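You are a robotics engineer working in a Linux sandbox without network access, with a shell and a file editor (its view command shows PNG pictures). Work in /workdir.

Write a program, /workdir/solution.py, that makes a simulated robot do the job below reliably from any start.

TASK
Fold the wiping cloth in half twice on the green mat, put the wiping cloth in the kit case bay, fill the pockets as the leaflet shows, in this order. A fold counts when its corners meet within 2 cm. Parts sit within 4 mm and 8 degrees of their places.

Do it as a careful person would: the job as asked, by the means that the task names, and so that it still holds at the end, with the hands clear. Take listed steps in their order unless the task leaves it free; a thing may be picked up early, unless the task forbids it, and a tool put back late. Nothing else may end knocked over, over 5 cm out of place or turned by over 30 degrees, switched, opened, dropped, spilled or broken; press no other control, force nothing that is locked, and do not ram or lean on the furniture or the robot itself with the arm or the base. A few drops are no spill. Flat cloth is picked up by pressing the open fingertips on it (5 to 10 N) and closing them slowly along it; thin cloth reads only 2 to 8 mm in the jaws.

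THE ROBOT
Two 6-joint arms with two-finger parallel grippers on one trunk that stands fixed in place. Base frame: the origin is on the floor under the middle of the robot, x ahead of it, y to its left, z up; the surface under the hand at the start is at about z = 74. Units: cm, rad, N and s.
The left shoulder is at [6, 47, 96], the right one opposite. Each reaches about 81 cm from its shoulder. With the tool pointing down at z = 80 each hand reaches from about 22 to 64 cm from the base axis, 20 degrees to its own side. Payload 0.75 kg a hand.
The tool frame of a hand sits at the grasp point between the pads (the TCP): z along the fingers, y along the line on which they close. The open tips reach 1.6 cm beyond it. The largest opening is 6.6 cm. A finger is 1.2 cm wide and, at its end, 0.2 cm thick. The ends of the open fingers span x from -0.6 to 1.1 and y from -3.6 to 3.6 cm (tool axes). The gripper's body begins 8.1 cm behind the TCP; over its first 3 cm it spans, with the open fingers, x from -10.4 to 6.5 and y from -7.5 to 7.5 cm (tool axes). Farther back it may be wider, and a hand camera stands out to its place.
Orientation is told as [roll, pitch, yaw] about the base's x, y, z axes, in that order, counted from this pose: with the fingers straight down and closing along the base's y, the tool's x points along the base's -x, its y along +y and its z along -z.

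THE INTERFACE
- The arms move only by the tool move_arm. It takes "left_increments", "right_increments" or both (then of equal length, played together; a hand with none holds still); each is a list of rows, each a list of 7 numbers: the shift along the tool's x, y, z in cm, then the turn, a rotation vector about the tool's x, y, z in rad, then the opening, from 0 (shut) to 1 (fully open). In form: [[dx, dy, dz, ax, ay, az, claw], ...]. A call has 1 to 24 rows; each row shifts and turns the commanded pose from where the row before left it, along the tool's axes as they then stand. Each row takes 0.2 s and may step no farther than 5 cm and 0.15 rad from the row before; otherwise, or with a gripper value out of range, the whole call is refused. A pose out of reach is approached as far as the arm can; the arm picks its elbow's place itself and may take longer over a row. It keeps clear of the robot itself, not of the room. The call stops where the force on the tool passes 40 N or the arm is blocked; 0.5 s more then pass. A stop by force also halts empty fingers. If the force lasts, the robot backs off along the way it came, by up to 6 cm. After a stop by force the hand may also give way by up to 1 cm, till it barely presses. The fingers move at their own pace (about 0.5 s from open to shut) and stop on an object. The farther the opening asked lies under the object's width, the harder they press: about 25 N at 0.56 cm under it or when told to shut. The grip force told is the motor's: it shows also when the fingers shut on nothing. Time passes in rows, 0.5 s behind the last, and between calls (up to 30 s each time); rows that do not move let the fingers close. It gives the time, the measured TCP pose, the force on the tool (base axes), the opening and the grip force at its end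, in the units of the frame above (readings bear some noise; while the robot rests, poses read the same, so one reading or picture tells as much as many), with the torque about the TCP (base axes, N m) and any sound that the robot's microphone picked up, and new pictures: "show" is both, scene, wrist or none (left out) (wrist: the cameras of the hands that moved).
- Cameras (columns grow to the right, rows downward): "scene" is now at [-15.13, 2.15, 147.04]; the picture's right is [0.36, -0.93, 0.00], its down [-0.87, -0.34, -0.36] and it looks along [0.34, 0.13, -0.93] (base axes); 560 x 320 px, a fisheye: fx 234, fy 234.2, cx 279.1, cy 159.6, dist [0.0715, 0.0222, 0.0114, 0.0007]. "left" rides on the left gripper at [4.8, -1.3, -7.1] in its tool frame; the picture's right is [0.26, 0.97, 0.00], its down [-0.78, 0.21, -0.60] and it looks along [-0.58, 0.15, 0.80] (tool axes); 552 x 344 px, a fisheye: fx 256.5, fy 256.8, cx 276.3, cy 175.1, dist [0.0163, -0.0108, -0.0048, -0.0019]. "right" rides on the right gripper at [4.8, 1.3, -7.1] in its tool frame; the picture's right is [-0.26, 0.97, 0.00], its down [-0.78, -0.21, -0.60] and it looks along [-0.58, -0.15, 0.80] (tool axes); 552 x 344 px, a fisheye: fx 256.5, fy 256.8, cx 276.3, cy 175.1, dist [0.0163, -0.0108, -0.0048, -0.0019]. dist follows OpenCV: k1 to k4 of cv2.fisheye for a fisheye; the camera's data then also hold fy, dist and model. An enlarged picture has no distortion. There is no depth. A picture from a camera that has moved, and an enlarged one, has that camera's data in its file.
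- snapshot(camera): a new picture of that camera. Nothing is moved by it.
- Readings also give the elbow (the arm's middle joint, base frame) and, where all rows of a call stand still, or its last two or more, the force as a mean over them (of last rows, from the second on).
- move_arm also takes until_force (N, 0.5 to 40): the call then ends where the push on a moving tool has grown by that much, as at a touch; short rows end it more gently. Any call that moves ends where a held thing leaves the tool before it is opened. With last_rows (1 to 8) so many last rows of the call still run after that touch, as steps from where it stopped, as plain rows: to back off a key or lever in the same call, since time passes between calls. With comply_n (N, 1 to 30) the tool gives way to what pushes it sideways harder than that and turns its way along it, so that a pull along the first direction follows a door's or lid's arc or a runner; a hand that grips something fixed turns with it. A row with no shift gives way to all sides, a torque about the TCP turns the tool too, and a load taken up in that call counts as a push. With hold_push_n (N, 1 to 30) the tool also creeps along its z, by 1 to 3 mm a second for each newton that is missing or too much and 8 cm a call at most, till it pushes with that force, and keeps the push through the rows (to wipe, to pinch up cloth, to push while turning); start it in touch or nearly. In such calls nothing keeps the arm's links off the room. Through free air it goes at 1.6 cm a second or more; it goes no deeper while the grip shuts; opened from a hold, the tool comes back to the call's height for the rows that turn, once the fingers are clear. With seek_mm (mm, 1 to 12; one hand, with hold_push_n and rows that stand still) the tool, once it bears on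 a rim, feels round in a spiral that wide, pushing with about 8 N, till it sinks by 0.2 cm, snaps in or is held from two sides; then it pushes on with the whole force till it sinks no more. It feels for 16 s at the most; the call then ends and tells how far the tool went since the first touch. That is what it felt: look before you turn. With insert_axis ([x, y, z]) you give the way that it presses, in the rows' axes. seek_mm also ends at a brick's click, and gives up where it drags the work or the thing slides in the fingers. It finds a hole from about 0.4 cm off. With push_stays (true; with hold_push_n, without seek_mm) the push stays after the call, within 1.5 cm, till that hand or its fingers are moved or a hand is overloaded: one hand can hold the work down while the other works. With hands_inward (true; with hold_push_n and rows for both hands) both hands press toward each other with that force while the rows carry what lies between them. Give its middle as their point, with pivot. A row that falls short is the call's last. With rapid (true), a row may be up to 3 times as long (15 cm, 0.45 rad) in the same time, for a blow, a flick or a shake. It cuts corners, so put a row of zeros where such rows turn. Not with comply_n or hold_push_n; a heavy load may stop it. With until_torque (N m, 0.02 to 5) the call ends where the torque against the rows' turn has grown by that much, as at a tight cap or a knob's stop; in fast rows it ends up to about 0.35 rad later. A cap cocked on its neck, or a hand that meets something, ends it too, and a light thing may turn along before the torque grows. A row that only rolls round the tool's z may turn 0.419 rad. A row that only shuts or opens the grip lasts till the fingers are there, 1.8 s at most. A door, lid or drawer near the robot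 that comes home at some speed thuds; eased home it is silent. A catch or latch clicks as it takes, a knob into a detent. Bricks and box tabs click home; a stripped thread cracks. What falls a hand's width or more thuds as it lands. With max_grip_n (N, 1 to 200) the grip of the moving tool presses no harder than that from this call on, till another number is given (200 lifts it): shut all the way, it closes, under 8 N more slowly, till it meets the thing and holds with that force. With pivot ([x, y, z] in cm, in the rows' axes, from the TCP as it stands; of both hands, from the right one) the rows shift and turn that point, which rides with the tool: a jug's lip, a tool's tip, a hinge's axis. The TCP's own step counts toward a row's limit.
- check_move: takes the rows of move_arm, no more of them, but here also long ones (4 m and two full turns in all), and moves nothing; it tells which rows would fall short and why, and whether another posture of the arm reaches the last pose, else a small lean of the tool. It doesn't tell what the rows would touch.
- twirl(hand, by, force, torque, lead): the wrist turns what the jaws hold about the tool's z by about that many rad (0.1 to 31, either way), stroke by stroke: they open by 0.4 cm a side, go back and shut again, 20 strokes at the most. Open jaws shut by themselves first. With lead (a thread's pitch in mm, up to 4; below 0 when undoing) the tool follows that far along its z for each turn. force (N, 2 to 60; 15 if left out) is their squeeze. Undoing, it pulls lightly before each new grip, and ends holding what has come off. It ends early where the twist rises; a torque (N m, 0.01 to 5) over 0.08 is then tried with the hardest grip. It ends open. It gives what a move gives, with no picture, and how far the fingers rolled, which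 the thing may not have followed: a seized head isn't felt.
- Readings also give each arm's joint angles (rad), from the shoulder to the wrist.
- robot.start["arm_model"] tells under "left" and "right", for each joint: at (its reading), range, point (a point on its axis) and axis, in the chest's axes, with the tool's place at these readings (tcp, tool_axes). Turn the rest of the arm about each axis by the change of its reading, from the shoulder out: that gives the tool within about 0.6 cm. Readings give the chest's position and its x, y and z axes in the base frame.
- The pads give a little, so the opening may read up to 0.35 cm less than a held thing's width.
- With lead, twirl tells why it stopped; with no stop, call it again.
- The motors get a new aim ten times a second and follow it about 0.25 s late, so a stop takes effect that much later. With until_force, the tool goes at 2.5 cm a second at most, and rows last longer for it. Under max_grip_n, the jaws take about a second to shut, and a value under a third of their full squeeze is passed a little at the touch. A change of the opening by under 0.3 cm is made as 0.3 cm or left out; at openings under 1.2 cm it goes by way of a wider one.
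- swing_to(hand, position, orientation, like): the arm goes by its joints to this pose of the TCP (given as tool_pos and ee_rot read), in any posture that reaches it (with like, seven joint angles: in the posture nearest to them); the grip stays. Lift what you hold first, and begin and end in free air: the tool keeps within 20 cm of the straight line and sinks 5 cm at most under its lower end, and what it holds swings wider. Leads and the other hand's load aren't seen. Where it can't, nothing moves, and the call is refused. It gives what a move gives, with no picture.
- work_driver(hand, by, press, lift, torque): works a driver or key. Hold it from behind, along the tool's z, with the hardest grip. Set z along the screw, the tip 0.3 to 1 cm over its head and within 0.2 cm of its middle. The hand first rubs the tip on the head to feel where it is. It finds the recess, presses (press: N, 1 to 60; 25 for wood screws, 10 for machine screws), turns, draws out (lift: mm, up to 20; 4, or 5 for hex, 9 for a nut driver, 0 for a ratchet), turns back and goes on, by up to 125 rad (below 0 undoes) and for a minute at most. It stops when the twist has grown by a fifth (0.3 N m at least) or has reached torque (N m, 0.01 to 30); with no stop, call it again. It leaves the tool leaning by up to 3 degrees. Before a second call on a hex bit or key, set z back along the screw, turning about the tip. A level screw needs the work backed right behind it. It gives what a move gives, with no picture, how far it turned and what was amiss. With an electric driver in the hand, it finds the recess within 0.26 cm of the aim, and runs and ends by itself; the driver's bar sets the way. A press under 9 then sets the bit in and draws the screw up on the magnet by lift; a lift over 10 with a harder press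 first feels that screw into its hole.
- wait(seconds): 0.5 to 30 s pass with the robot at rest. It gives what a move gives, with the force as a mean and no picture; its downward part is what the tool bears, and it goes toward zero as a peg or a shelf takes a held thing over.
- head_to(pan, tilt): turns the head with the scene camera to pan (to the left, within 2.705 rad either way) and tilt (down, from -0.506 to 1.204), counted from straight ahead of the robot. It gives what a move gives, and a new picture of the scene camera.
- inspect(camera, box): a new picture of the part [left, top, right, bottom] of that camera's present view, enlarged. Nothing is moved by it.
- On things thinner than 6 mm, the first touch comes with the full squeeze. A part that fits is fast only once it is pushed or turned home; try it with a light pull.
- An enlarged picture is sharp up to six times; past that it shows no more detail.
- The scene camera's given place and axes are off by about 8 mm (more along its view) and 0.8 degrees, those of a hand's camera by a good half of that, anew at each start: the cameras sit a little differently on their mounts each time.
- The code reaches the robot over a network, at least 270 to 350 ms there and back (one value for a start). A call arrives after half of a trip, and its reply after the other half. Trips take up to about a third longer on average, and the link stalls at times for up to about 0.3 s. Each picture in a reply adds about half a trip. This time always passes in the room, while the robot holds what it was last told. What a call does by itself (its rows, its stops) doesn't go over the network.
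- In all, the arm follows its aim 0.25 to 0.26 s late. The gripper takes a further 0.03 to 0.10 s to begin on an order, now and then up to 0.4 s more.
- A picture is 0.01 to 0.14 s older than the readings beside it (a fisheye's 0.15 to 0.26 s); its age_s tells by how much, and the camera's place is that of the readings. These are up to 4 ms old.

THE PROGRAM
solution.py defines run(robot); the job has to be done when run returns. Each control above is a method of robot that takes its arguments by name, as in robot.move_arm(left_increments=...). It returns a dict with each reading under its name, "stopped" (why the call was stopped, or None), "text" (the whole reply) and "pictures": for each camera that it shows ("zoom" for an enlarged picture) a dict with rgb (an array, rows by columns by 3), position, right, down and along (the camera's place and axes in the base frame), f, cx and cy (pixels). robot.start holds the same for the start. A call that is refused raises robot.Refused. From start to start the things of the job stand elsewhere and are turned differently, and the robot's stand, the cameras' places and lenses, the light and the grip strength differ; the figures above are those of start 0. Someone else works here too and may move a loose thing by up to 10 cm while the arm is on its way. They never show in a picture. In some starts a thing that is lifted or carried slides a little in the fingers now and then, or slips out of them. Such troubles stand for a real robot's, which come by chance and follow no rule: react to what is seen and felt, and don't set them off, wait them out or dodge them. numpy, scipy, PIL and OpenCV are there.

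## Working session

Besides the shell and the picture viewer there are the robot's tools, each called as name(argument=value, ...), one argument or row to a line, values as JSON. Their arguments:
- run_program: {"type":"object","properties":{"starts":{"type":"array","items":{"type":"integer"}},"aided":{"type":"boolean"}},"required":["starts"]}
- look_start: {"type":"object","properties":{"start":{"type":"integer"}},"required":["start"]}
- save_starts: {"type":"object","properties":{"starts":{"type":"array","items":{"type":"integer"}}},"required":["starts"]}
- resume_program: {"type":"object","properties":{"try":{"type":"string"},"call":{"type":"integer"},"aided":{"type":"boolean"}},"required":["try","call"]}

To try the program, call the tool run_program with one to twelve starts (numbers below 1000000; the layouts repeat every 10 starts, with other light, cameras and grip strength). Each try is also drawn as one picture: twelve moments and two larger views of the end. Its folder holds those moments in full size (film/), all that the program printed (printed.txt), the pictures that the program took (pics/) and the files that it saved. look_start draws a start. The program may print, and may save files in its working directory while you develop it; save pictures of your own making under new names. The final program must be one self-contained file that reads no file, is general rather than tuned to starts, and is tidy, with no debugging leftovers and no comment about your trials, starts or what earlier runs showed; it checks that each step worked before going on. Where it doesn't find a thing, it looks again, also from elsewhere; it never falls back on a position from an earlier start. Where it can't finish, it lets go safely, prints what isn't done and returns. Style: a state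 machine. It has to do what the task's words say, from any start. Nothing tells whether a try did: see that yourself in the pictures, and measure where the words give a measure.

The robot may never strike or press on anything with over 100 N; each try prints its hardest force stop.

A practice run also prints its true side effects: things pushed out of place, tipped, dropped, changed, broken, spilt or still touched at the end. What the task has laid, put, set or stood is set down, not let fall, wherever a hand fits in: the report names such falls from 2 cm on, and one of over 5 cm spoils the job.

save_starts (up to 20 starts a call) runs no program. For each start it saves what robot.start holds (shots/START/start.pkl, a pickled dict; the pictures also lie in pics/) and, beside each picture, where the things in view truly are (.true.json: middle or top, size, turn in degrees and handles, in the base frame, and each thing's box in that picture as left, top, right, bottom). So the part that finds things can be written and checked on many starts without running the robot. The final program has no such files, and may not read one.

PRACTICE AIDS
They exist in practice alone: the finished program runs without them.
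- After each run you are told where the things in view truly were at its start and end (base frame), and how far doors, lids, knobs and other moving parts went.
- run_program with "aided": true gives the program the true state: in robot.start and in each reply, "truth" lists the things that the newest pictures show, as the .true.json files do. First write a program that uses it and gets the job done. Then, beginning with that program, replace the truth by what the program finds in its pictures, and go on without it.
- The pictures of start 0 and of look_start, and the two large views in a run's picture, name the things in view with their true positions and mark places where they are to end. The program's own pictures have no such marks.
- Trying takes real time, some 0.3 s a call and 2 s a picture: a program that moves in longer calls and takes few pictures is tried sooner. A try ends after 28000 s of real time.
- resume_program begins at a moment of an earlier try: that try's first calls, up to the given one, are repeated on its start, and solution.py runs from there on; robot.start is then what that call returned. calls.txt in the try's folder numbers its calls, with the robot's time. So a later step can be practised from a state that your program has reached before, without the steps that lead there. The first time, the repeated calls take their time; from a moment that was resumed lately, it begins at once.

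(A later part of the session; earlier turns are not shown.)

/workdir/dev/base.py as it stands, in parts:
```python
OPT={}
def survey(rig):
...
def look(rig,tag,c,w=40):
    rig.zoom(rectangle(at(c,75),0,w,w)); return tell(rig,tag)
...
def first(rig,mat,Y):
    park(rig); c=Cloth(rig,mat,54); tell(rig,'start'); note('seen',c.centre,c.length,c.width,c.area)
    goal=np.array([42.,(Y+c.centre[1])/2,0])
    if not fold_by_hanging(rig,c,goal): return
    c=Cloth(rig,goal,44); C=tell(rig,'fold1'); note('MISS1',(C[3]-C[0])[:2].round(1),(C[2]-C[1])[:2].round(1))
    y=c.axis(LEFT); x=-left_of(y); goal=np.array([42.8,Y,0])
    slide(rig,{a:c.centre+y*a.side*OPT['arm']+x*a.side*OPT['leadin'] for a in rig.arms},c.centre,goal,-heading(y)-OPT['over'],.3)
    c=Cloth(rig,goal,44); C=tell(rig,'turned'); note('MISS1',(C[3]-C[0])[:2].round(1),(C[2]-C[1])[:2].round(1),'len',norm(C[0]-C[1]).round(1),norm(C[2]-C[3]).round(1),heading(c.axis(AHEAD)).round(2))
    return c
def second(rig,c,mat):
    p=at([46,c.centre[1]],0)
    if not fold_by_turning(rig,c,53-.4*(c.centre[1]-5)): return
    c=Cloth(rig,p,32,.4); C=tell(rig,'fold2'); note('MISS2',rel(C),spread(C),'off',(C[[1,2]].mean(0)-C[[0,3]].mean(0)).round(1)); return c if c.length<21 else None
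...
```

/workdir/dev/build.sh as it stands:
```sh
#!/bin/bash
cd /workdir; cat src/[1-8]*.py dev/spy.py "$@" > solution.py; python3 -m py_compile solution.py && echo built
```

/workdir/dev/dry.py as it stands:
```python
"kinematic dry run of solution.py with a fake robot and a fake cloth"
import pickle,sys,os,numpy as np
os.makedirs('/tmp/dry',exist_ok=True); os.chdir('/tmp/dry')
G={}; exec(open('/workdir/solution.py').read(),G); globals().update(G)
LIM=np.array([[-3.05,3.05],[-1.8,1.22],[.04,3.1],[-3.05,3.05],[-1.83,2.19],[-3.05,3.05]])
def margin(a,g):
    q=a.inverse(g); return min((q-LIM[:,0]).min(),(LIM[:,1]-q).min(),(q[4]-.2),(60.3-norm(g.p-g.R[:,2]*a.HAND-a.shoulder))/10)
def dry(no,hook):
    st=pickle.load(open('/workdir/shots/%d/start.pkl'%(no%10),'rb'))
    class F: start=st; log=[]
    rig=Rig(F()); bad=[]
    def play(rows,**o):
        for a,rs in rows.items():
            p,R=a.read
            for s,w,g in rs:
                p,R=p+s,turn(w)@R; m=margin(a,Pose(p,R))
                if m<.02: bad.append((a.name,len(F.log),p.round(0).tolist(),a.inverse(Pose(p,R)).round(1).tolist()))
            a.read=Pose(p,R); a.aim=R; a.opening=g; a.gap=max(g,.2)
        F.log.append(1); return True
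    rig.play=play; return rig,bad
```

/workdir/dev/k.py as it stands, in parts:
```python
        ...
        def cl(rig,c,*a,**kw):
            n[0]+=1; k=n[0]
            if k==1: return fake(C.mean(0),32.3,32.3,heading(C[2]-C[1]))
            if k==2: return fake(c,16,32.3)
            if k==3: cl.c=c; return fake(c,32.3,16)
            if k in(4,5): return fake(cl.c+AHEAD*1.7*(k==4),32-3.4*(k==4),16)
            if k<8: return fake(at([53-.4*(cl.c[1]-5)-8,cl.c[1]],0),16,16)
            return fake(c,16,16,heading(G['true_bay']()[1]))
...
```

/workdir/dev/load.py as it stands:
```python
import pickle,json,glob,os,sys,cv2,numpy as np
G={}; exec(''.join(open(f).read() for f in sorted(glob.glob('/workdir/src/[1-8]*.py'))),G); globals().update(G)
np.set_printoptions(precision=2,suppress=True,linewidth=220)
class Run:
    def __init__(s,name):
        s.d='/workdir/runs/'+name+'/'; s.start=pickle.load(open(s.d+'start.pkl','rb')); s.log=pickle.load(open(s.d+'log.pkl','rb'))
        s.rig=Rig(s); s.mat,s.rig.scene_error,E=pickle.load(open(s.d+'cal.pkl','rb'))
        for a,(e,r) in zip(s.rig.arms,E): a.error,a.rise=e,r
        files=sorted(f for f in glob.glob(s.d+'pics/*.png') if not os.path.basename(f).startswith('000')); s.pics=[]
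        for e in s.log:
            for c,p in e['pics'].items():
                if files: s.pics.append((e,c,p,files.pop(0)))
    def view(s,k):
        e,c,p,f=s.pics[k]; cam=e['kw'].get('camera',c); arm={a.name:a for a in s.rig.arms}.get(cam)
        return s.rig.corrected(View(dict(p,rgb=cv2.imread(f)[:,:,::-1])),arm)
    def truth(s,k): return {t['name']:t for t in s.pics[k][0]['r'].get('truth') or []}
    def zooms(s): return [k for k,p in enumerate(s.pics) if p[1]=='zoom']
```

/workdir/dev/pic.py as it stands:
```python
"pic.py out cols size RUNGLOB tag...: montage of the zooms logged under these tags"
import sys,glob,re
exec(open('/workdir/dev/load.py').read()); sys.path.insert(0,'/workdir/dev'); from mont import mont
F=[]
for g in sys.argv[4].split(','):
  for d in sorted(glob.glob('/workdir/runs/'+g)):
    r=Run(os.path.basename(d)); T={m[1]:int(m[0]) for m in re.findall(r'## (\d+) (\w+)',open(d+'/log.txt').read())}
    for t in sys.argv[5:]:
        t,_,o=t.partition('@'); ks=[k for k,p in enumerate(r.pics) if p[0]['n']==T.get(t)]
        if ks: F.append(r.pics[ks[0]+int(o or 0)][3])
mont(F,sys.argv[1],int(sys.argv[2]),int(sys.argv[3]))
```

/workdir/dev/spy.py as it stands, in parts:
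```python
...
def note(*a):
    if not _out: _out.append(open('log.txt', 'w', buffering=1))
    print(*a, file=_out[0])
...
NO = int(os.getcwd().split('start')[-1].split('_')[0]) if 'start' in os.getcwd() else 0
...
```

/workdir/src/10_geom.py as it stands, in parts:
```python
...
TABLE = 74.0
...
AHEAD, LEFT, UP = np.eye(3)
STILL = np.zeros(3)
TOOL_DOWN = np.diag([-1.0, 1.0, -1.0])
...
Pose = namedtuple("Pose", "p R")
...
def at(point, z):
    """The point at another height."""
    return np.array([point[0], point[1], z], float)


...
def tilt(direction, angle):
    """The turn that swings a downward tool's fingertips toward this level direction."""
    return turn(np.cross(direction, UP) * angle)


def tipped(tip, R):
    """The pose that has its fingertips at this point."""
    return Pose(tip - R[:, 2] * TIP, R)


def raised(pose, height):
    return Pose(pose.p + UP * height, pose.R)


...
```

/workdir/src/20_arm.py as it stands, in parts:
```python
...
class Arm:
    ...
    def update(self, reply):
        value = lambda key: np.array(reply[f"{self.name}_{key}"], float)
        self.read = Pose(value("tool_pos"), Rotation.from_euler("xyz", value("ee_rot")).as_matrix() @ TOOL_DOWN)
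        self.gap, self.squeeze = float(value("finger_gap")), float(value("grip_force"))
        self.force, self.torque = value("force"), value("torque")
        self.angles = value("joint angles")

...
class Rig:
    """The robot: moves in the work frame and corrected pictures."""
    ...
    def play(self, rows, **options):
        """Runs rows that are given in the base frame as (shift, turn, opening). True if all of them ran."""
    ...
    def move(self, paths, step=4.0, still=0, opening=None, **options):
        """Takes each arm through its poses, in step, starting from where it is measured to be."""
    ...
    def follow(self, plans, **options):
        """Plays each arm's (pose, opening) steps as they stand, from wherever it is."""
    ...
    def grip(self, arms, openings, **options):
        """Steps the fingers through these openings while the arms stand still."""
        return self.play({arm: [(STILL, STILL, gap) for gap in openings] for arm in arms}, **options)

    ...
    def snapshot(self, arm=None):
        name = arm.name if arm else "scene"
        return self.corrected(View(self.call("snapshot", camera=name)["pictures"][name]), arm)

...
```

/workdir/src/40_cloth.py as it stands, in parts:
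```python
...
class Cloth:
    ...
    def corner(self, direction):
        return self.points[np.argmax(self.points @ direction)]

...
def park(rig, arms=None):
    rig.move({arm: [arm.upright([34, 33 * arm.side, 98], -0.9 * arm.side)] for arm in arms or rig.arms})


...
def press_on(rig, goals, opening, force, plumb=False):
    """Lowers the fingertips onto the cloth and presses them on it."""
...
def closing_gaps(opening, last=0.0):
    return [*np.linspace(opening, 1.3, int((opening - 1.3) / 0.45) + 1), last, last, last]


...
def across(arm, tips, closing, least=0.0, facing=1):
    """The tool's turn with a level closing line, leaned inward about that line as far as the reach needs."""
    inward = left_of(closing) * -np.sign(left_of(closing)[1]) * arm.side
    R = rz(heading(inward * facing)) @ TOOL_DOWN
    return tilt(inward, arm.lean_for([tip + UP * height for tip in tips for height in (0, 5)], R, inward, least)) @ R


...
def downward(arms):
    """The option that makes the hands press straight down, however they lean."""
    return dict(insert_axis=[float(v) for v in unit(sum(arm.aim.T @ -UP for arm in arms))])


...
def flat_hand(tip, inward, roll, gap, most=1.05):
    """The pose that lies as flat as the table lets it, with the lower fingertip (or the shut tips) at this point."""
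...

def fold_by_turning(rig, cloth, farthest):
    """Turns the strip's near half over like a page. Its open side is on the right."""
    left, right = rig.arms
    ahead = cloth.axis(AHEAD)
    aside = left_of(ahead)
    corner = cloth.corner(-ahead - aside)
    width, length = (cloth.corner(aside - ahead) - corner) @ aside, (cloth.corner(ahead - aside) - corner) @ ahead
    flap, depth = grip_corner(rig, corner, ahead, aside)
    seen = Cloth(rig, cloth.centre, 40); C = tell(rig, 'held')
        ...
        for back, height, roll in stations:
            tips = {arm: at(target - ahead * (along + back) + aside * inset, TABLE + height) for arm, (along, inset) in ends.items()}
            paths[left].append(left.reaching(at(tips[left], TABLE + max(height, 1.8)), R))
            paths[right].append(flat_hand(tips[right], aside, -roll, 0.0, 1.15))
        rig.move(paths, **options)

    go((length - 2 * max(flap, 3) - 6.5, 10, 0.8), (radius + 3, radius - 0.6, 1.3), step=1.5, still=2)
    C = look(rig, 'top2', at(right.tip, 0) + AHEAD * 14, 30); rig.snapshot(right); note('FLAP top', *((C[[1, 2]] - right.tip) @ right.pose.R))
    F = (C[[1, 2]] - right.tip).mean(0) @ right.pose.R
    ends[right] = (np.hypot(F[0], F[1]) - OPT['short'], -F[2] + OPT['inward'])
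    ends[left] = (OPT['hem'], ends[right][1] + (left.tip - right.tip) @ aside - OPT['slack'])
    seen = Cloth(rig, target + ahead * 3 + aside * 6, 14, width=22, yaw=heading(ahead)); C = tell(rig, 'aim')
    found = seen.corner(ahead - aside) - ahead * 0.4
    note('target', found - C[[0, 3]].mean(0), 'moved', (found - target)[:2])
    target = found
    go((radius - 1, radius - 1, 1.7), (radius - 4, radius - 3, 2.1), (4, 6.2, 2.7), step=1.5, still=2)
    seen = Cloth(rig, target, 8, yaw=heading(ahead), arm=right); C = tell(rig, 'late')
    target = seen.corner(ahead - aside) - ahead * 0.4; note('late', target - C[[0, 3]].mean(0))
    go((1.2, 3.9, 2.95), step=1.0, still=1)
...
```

View /workdir/view/a.png

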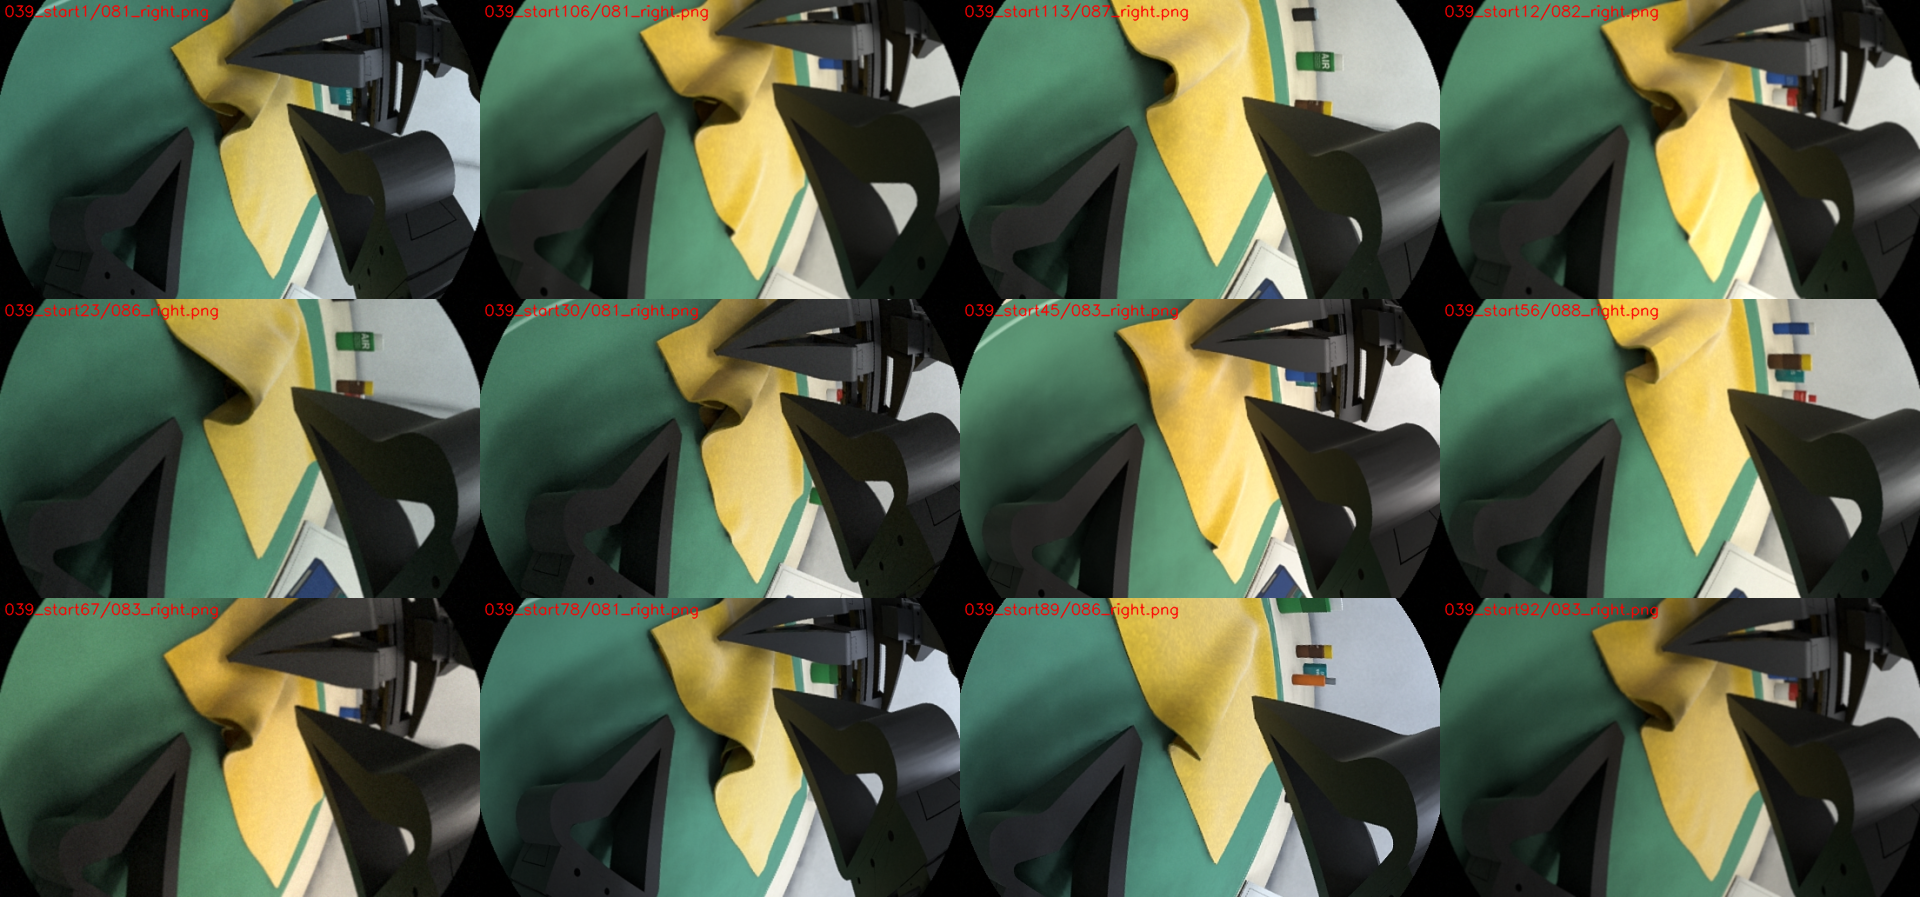

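```bash
cd /workdir && sed -n 712,775p runs/039_start1/solution.py | cut -c1-220; tail -8 runs/039_start1/solution.py | cut -c1-260; grep -n "^def " runs/03[0-8]_start1/solution.py | grep -i "ruck\|arch" | head -20
```

```text
def fold_strip(rig, cloth, begin):
    """Lifts the strip by the middle of its sides and lays it down doubled. Its open side is on the right."""
    left, right = rig.arms
    ahead = cloth.axis(AHEAD)
    aside = left_of(ahead)
    mouth, length = side_middle(cloth, ahead, -aside)
    width = (side_middle(cloth, ahead, aside)[0] - mouth) @ aside
    if OPT['order'] == 'R':
        push_up_ruck(rig, mouth + aside * 4.5 - ahead * 0.8, ahead)
        cloth = Cloth(rig, cloth.centre, 40); tell(rig, 'ruck')
        mouth, now = side_middle(cloth, ahead, -aside)
        grip_arch(rig, mouth, mouth, aside)
    else:
        raise_arch(rig, cloth.corner(-ahead - aside) + ahead * 2 + aside * OPT['inset'], ahead)
        cloth = Cloth(rig, cloth.centre, 40); C = tell(rig, 'ruck')
        corner, now = cloth.corner(-ahead - aside), side_middle(cloth, ahead, -aside)[1]
        note('corner', corner, 'pin', left.tip - corner)
        mouth = cloth.edge(at(left.tip, 0) + ahead * 3.1, -aside)
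        grip_arch(rig, mouth, cloth.edge(corner + aside * 3 + ahead * (length / 2 - 0.4), -aside), aside)
        rig.play({arm: [(-ahead * (length - now - 0.6) / 5, STILL, 0.0)] * 5 for arm in rig.arms})
        rig.move({left: [Pose(left.pose.p + UP * 4 + aside, left.pose.R), Pose(left.pose.p + UP * 10 + aside * 12, left.pose.R)]}, step=2)
        park(rig, [left])
    cloth = Cloth(rig, cloth.centre, 40); C = tell(rig, 'spine')
    middle, back = side_middle(cloth, ahead, aside)
    spot = middle - aside * OPT['spine']
    note('length', round(length, 1), round(now, 1), round(back, 1), 'width', round(width, 1), 'spot', spot, 'tip', right.tip, 'to', norm(C - right.tip).round(1))
    R = tilt(-ahead, OPT['bias']) @ across(left, [at(spot, TABLE)], ahead, 0.3)
    pinch(rig, {left: pinch_plan(spot, R, OPT['op2'])}, 7, True)
    span = (width - OPT['spine'] - OPT['under']) * OPT['taut']
    drop = length / 2 - 2.2
    centre = (left.tip + right.tip) / 2

    def go(*stations, **options):
        paths = {arm: [] for arm in rig.arms}
        for point, height, share in stations:
            tip = at(point, TABLE + height)
            paths[left].append(left.reaching(tip + LEFT * span / 2, tilt(AHEAD, share * 0.1) @ rz(-heading(ahead)) @ R))
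            paths[right].append(flat_hand(tip - LEFT * span / 2 + UP * OPT['low'] * share, LEFT, share * OPT['roll'], 0.0, 1.3))
        rig.move(paths, **options)

    go((centre, 7, 0), step=1.5, still=1)
    state(rig, 'LIFT'); look(rig, 'lift2', centre, 36)
    if min(arm.gap for arm in rig.arms) < 0.1:
        return False
    go((centre, drop + 4, 0), (begin, drop + 4, 0), step=2, still=3)
    C = look(rig, 'hang', begin + AHEAD * 8, 40); note('hang', *[arm.tip for arm in rig.arms])
    path = [(begin - AHEAD * back, height, share) for back, height, share in laying_path(drop, 1.2, OPT['drag'])]
    go(*path[:3], step=1.2, still=1); look(rig, 'half2', begin - AHEAD * 6, 30)
    go(*path[3:], step=1.2, still=1)
    end = at((left.tip + right.tip) / 2, 0) + AHEAD * 7
    look(rig, 'laid2', end, 30); note('laid', *[arm.tip for arm in rig.arms])
    let_go(rig, {right: -AHEAD * OPT['give']}, (1.5, 2.6, 2.6))
    held = right.pose
    rig.move({right: [Pose(held.p - held.R[:, 2] * 5, held.R), Pose(held.p - held.R[:, 2] * 7 + UP * 6, held.R)]}, step=1.0)
    look(rig, 'out2', end, 30)
    let_go(rig, {left: -AHEAD}, (1.5, 2.6, 2.6))
    held = left.pose
    rig.move({left: [Pose(held.p - AHEAD * 2 + UP * 1.5, held.R), Pose(held.p - AHEAD * 3 + UP * 9, held.R)]}, step=1.2)
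    withdraw(rig, rig.arms)
    return True


    B,to,half=true_bay()
    draw_into_bay(rig,c,B,to,half); C=look(rig,'bay',B,36); note('MISS3',rel(C,heading(to)),spread(C),TRUTH['wiping cloth']['lies_open'],'case',(true_bay()[0]-B).round(1))
def main(robot):
    rig=Rig(robot); mat=survey(rig); v=NO//10%100%12; Y=[12,5,5,6,6,5,6,10,5,5][NO%10]
    F=dict(order='SSR'[v%3],inset=[2.8,3.8][v%3%2],push=[3,4][v//3%2],run=[.3,1.2][v//6],drag=[5.5,8][v%2],low=[.4,1.2][v//2%2],give=[1,0][v//4%2])
    T=dict(pin=5,under=2.8,saw=0,ramp=1.05,down=3)
    OPT.update(F,**T,spin=1,arm=12,leadin=2,spine=1.5,f1=7,op1=4.4,op2=4.4,X=42.8,over=.1,bias=.01,base=2.8,taut=1.0,roll=1.45,rise=1.3); note('VAR',F)
    c=first(rig,mat,Y); c=c and second(rig,c,mat)
runs/034_start1/solution.py:610:def push_up_ruck(rig, cloth, span, base):
runs/036_start1/solution.py:657:def raise_arch(rig, edge, inward):
runs/036_start1/solution.py:672:def grip_arch(rig, mouth, inward):
runs/037_start1/solution.py:657:def raise_arch(rig, edge, inward):
runs/037_start1/solution.py:672:def grip_arch(rig, mouth, inward):
runs/038_start1/solution.py:664:def push_up_ruck(rig, spot, ahead):
runs/038_start1/solution.py:680:def grip_arch(rig, mouth, inward, opening=5.0):
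```

```bash
cd /workdir && sed -n '/^def push_up_ruck/,/^def raise_arch/p' runs/039_start1/solution.py | cut -c1-200; sed -n 655,672p runs/037_start1/solution.py | cut -c1-200; grep -h -E "VAR|^tip|^[0-9]+ LIFT r" runs/03[789]_start*/log.txt | grep -v "^[0-9]* LIFT r.*gap 0.[3-9]" | awk '/VAR/{v=$0} /^tip/{print substr(v,1,70) "  " $0}' | cut -c1-170
```

```text
def push_up_ruck(rig, spot, ahead):
    """Pushes the strip's halves toward each other under a fingertip each, so that both layers rise between them."""
    plans = {}
    for arm in rig.arms:
        tips = [at(spot + (ahead * half - left_of(ahead) * 0.4) * arm.side, TABLE + 0.5)
                for half in [*np.linspace(4.5, OPT['base'], 8), OPT['base'], OPT['base']]]
        R = across(arm, tips, ahead, 0.66, -1)
        plans[arm] = [(tipped(tip, R), 0.0) for tip in tips]
    rig.move({arm: [arm.upright([36, 28 * arm.side, 98], 0.3 * arm.side)] for arm in rig.arms}, opening=0)
    rig.move({arm: [Pose(plan[0][0].p + [0, 5 * arm.side, 12], plan[0][0].R)] for arm, plan in plans.items()})
    rig.follow(plans, **press_on(rig, {arm: plan[0][0] for arm, plan in plans.items()}, 0.0, 4, True))
    rig.move({arm: [Pose(arm.pose.p + UP * 8 + ahead * arm.side * 1.5, arm.pose.R)] for arm in plans}, step=2)
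    rig.move({arm: [arm.upright([36, 30 * arm.side, 97], 0.3 * arm.side)] for arm in rig.arms})
    park(rig)


def raise_arch(rig, spot, ahead):


def raise_arch(rig, edge, inward):
    """Pushes the cloth's edge in with one finger of the left hand, so that all layers arch up between its fingers."""
    R = tilt(inward, OPT['hover']) @ across(rig.left, [at(edge, TABLE)], inward, 0.74)
    plan = []
    for t in [*np.linspace(0, 1, 9), 1]:
        gap = FULL_GAP + (OPT['gap'] - FULL_GAP) * t
        depth = -1.0 + (OPT['push'] + 1.0) * t + gap / 2
        plan.append((tipped(at(edge + inward * depth, TABLE + 0.3 + gap / 2 * OPT['hover']), R), gap))
    rig.move({rig.left: [raised(plan[0][0], 12)]}, opening=FULL_GAP)
    push = press_on(rig, {rig.left: plan[0][0]}, FULL_GAP, 6, True)
    state(rig, 'pressed', [rig.left])
    rig.follow({rig.left: plan}, **push)
    return at(rig.left.tip, 0)


def grip_arch(rig, mouth, inward):
VAR {'push': 3.6, 'inset': 3.2, 'gap': 4.2, 'hover': 0.08, 'order': 1,  tip [-3.83  3.12 76.31] FLAP [ 2.29 -0.67 -2.55] [ 2.97  0.44 -3.16]
VAR {'push': 3.6, 'inset': 4.0, 'gap': 5.2, 'hover': 0.12, 'order': -1  tip [-2.9   3.99 76.85] FLAP [-2.92 -1.7   0.81] [-0.88 -2.67 -1.81]
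VAR {'push': 4.4, 'inset': 4.8, 'gap': 5.2, 'hover': 0.12, 'order': -1  tip [-4.02  2.36 76.32] FLAP [ 3.53  0.16 -2.35] [ 3.    1.08 -3.19]
VAR {'push': 3.6, 'inset': 4.8, 'gap': 4.2, 'hover': 0.08, 'order': -1  tip [-4.04  3.6  76.8 ] FLAP [ 1.19  0.52 -0.8 ] [ 2.43  0.14 -0.79]
VAR {'push': 4.4, 'inset': 3.2, 'gap': 4.2, 'hover': 0.12, 'order': -1  tip [-3.25  3.72 76.23] FLAP [ 1.77 -2.58 -1.83] [ 3.77 -1.57 -2.67]
VAR {'push': 3.6, 'inset': 4.0, 'gap': 4.2, 'hover': 0.12, 'order': 1,  tip [-3.76  3.44 76.32] FLAP [ 2.48 -1.48 -2.43] [ 2.92 -0.21 -3.83]
VAR {'push': 4.4, 'inset': 4.8, 'gap': 4.2, 'hover': 0.12, 'order': 1,  tip [-4.72  4.32 76.79] FLAP [ 2.39 -1.67 -2.64] [ 3.02 -0.59 -3.12]
VAR {'push': 3.6, 'inset': 3.2, 'gap': 5.2, 'hover': 0.08, 'order': -1  tip [-3.12  3.6  76.85] FLAP [-4.96 -4.72  7.7 ] [-1.8   0.14  1.46]
VAR {'push': 4.4, 'inset': 4.0, 'gap': 5.2, 'hover': 0.08, 'order': -1  tip [-4.21  2.55 76.2 ] FLAP [ 2.29 -0.44 -3.05] [ 2.42  0.22 -5.15]
VAR {'push': 3.6, 'inset': 4.8, 'gap': 5.2, 'hover': 0.08, 'order': 1,  tip [-3.77  3.06 76.19] FLAP [ 1.24 -1.07  0.26] [ 2.64  0.37 -2.48]
VAR {'order': 'RL', 'inset': 7.5, 'drag': 3, 'lift': 3, 'op2': 4.4}  tip [ 0.2  3.  75.3] mid [-5.2  3.   1.1] 0.18
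VAR {'order': 'LR', 'inset': 4.5, 'drag': 5, 'lift': 4.5, 'op2': 4.4}  tip [-0.3  3.3 75.3] mid [-0.8  2.9  1.1] 0.9
VAR {'order': 'L', 'inset': 4.5, 'drag': 5, 'lift': 8, 'op2': 5.2}  tip [-0.1  3.3 75.4] mid [-6.1 -0.8  1.3] 0.2
VAR {'order': 'LR', 'inset': 7.5, 'drag': 3, 'lift': 3, 'op2': 5.2}  tip [-0.1  3.1 75.1] mid [0.4 1.8 0.9] 0.49
VAR {'order': 'L', 'inset': 7.5, 'drag': 3, 'lift': 6.5, 'op2': 4.4}  tip [-0.3  3.1 75.4] mid [-1.1  1.1  1.2] 0.2
VAR {'order': 'RL', 'inset': 4.5, 'drag': 3, 'lift': 3, 'op2': 5.2}  tip [ 0.1  3.4 75.2] mid [0.1 3.9 1.1] 0.34
VAR {'order': 'LR', 'inset': 4.5, 'drag': 3, 'lift': 3, 'op2': 4.4}  tip [ 0.   3.3 75.2] mid [0.5 3.5 1. ] 0.35
VAR {'order': 'L', 'inset': 4.5, 'drag': 3, 'lift': 8, 'op2': 5.2}  tip [-0.4  3.1 75.1] mid [-5.7 -0.7  0.9] 0.0
VAR {'order': 'RL', 'inset': 7.5, 'drag': 5, 'lift': 3, 'op2': 4.4}  tip [-0.   3.2 75.1] mid [-0.3  3.4  0.9] 0.23
VAR {'order': 'LR', 'inset': 7.5, 'drag': 5, 'lift': 4.5, 'op2': 5.2}  tip [-0.1  3.4 75.4] mid [0.2 2.5 1.2] 0.39
VAR {'order': 'L', 'inset': 7.5, 'drag': 5, 'lift': 6.5, 'op2': 4.4}  tip [-0.1  3.1 75.2] mid [ 0.1 -0.1  1.1] 0.86
VAR {'order': 'RL', 'inset': 4.5, 'drag': 5, 'lift': 3, 'op2': 5.2}  tip [-0.   3.2 75.1] mid [-0.3  4.7  0.9] 0.37
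VAR {'order': 'S', 'inset': 2.8, 'push': 3, 'run': 0.3, 'drag': 5.5, '  tip [ 0.6  0.2 75.3] mid [0.9 2.4 1.2] 0.22
VAR {'order': 'S', 'inset': 3.8, 'push': 4, 'run': 1.2, 'drag': 5.5, '  tip [-0.3  0.  75.6] mid [0.4 2.  1.4] 0.22
VAR {'order': 'R', 'inset': 2.8, 'push': 4, 'run': 1.2, 'drag': 8, 'lo  tip [-0.1  0.6 75.4] mid [-0.8  3.7  1.2] 0.25
VAR {'order': 'S', 'inset': 3.8, 'push': 3, 'run': 0.3, 'drag': 8, 'lo  tip [ 0.3  0.  75. ] mid [-0.2  1.5  0.9] 0.23
VAR {'order': 'R', 'inset': 2.8, 'push': 3, 'run': 0.3, 'drag': 5.5, '  tip [-0.1  0.6 75.4] mid [-0.6  3.9  1.3] 0.42
VAR {'order': 'S', 'inset': 2.8, 'push': 4, 'run': 0.3, 'drag': 8, 'lo  tip [ 0.4  0.1 75.2] mid [0.6 1.9 1.1] 0.23
VAR {'order': 'S', 'inset': 3.8, 'push': 4, 'run': 0.3, 'drag': 5.5, '  tip [ 0.2  0.4 75.3] mid [0.2 2.3 1.2] 0.22
VAR {'order': 'R', 'inset': 2.8, 'push': 4, 'run': 0.3, 'drag': 8, 'lo  tip [ 0.   0.5 75.3] mid [0.4 3.2 1.2] 0.24
VAR {'order': 'S', 'inset': 2.8, 'push': 3, 'run': 1.2, 'drag': 5.5, '  tip [-0.3 -0.1 75.3] mid [-0.6  1.8  1.1] 0.23
VAR {'order': 'S', 'inset': 3.8, 'push': 3, 'run': 1.2, 'drag': 8, 'lo  tip [-0.2 -0.  75.6] mid [-0.3  2.   1.5] 0.23
VAR {'order': 'R', 'inset': 2.8, 'push': 3, 'run': 1.2, 'drag': 5.5, '  tip [-0.   0.5 75.3] mid [1.1 4.2 1.2] 0.24
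VAR {'order': 'S', 'inset': 2.8, 'push': 4, 'run': 1.2, 'drag': 8, 'lo  tip [-0.1  0.  75.9] mid [0.2 2.3 1.8] 0.24
```

```bash
cd /workdir && python3 dev/pic.py view/a.png 4 480 '041_start*' shut@1
```

```text
(no output)
```

View /workdir/view/a.png

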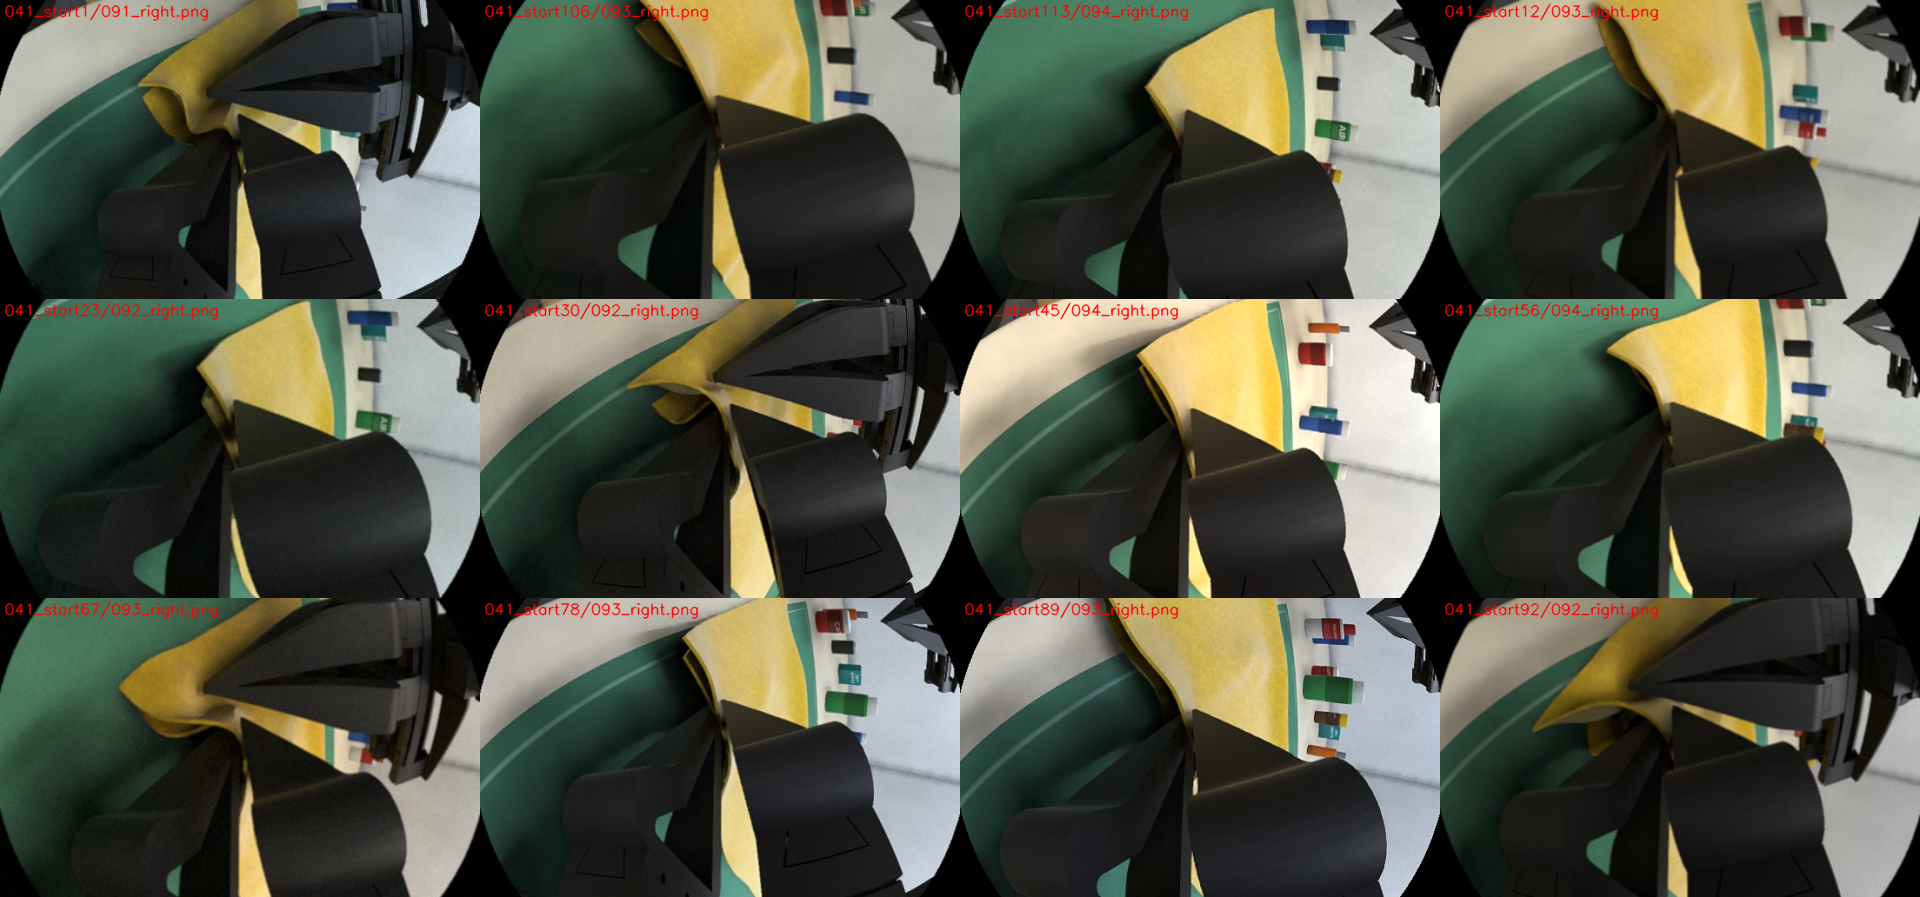

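```bash
cd /workdir && cp src/40_cloth.py dev/old_cloth_041.py && python3 - <<'E'
import re
s=open('src/40_cloth.py').read()
a=s.index('def raise_arch'); b=s.index('def fold_by_turning')
s=s[:a]+'''def hold_down(rig, spot, along, push=0.0):
    """Presses a fingertip of the left hand on the cloth, pushes it so far along, and keeps it pressed."""
    tips = [at(spot + along * way, TABLE + 0.5) for way in [*np.linspace(0, push, int(push / 0.45) + 2), push]]
    R = across(rig.left, tips, along, 0.7)
    plan = [(tipped(tip, R), 0.0) for tip in tips]
    rig.move({rig.left: [Pose(plan[0][0].p + LEFT * 6 + UP * 9, R)]}, opening=0)
    rig.follow({rig.left: plan}, **press_on(rig, {rig.left: plan[0][0]}, 0.0, 4, True), push_stays=True)


def lift_pin(rig):
    held = rig.left.pose
    rig.move({rig.left: [raised(held, 6), Pose(held.p + UP * 11 + LEFT * 6, held.R)]}, step=1.5)


def grip_corner(rig, corner, along, inward, opening=4.4):
    """Arches both layers of the open edge, slips a finger of the right hand under them and runs it to the corner."""
    left, right = rig.arms
    pose = lambda point, height=0.2, gap=opening: flat_hand(at(point, TABLE + height), inward, 0.0, gap)
    hold_down(rig, corner + along * 2 + inward * OPT['inset'], along, OPT['push'])
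    mouth = corner + along * ((left.tip - corner) @ along + 3.1)
    rig.move({right: [tipped(at(mouth - inward * 10, 90), tilt(inward, 0.75) @ TOOL_DOWN), pose(mouth - inward * 3, 8)]}, opening=opening)
    for height, step in ((2.2, 2.0), (1.1, 0.5), (0.3, 0.4)):
        rig.move({right: [raised(pose(mouth - inward * 1.8), height)]}, step, still=1)
    down = dict(hold_push_n=3, **downward([right]))
    rig.grip([right], [opening] * 5, **down)
    look(rig, 'arch', mouth, 20); rig.snapshot(right)
    inside = mouth + inward * OPT['under']
    rig.follow({right: [(pose(point), opening) for point in [*np.linspace(mouth - inward * 1.8, inside, 10), inside]]}, **down)
    look(rig, 'under', mouth, 20)
    rig.play({right: [(UP * 0.6, STILL, opening)] * 3, left: [(-along * 0.3, STILL, 0.0)] * 3})
    lift_pin(rig)
    if OPT['pin2']:
        hold_down(rig, mouth + along * 5 + inward * 3, along)
    look(rig, 'flat', mouth, 20)
    goal = corner + along * OPT['flap'] + inward * OPT['under']
    rig.move({right: [pose(goal + along, 1.2)]}, step=0.6, still=1)
    rig.move({right: [pose(goal, 1.2)]}, step=0.4, still=2)
    C = look(rig, 'run', goal, 20)
    rig.follow({right: [(pose(goal, 1.2 + 0.6 * (1 - gap / opening), gap), gap) for gap in closing_gaps(opening)]})
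    held = (right.tip - corner) @ along, (right.tip - corner) @ inward
    C = look(rig, 'shut', goal, 20); rig.snapshot(right)
    note('FLAP shut', *((C[[1, 2]] - right.tip) @ right.pose.R), right.gap, 'reckoned', np.round(held, 2))
    if OPT['pin2']:
        lift_pin(rig)
    park(rig, [left])
    rig.move({right: [Pose(right.pose.p + UP * 4 + along + inward * 0.7, right.pose.R)]}, step=1, still=2)
    C = look(rig, 'check', goal, 16); rig.snapshot(right)
    note('FLAP check', *((C[[1, 2]] - right.tip) @ right.pose.R), right.gap)
    rig.move({right: [Pose(right.pose.p - UP * 2.5 - along - inward * 0.7, right.pose.R)]}, step=1, still=1)
    return held[0] - 0.3, held[1] - 0.7


'''+s[b:]
s=s.replace('''    F = (C[[1, 2]] - right.tip).mean(0) @ right.pose.R
    ends[right] = (np.hypot(F[0], F[1]) - OPT['short'], -F[2] + OPT['inward'])
''','''    ends[right] = (flap - OPT['short'], depth + OPT['inward'])
''')
open('src/40_cloth.py','w').write(s)
E
sed -i 's/goal=np.array(\[42.8,Y,0\])/goal=np.array([43.2,Y,0])/' dev/base.py
cat > dev/f1.py <<'E'
def main(robot):
    rig=Rig(robot); mat=survey(rig); v=NO//10%100%12; Y=[12,5,5,6,6,5,6,10,5,5][NO%10]
    F=dict(pin2=[1,1,0][v%3],flap=[2.4,3.0][v//3%2],under=[3.4,3.0][v//6],hem=[3.2,2.4][v%2])
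    T=dict(pin=5,saw=0,ramp=1.05,down=3)
    OPT.update(F,**T,inset=3.5,push=3.7,spin=1,arm=12,leadin=2,spine=1.8,f1=7,op1=4.4,over=.1,bias=.01,short=-.5,inward=-.25,slack=.2); note('VAR',F)
    c=first(rig,mat,Y); c=c and second(rig,c,mat)
E
sed -i 's/if k in(4,5): return fake(cl.c+AHEAD\*1.7\*(k==4),32-3.4\*(k==4),16)/if k==4: return fake(cl.c,32,16)/; s/if k<8:/if k<7:/' dev/k.py
dev/build.sh dev/base.py dev/f1.py && python3 dev/k.py 0 5 | grep -v ", 21,"
```

```text
built
```

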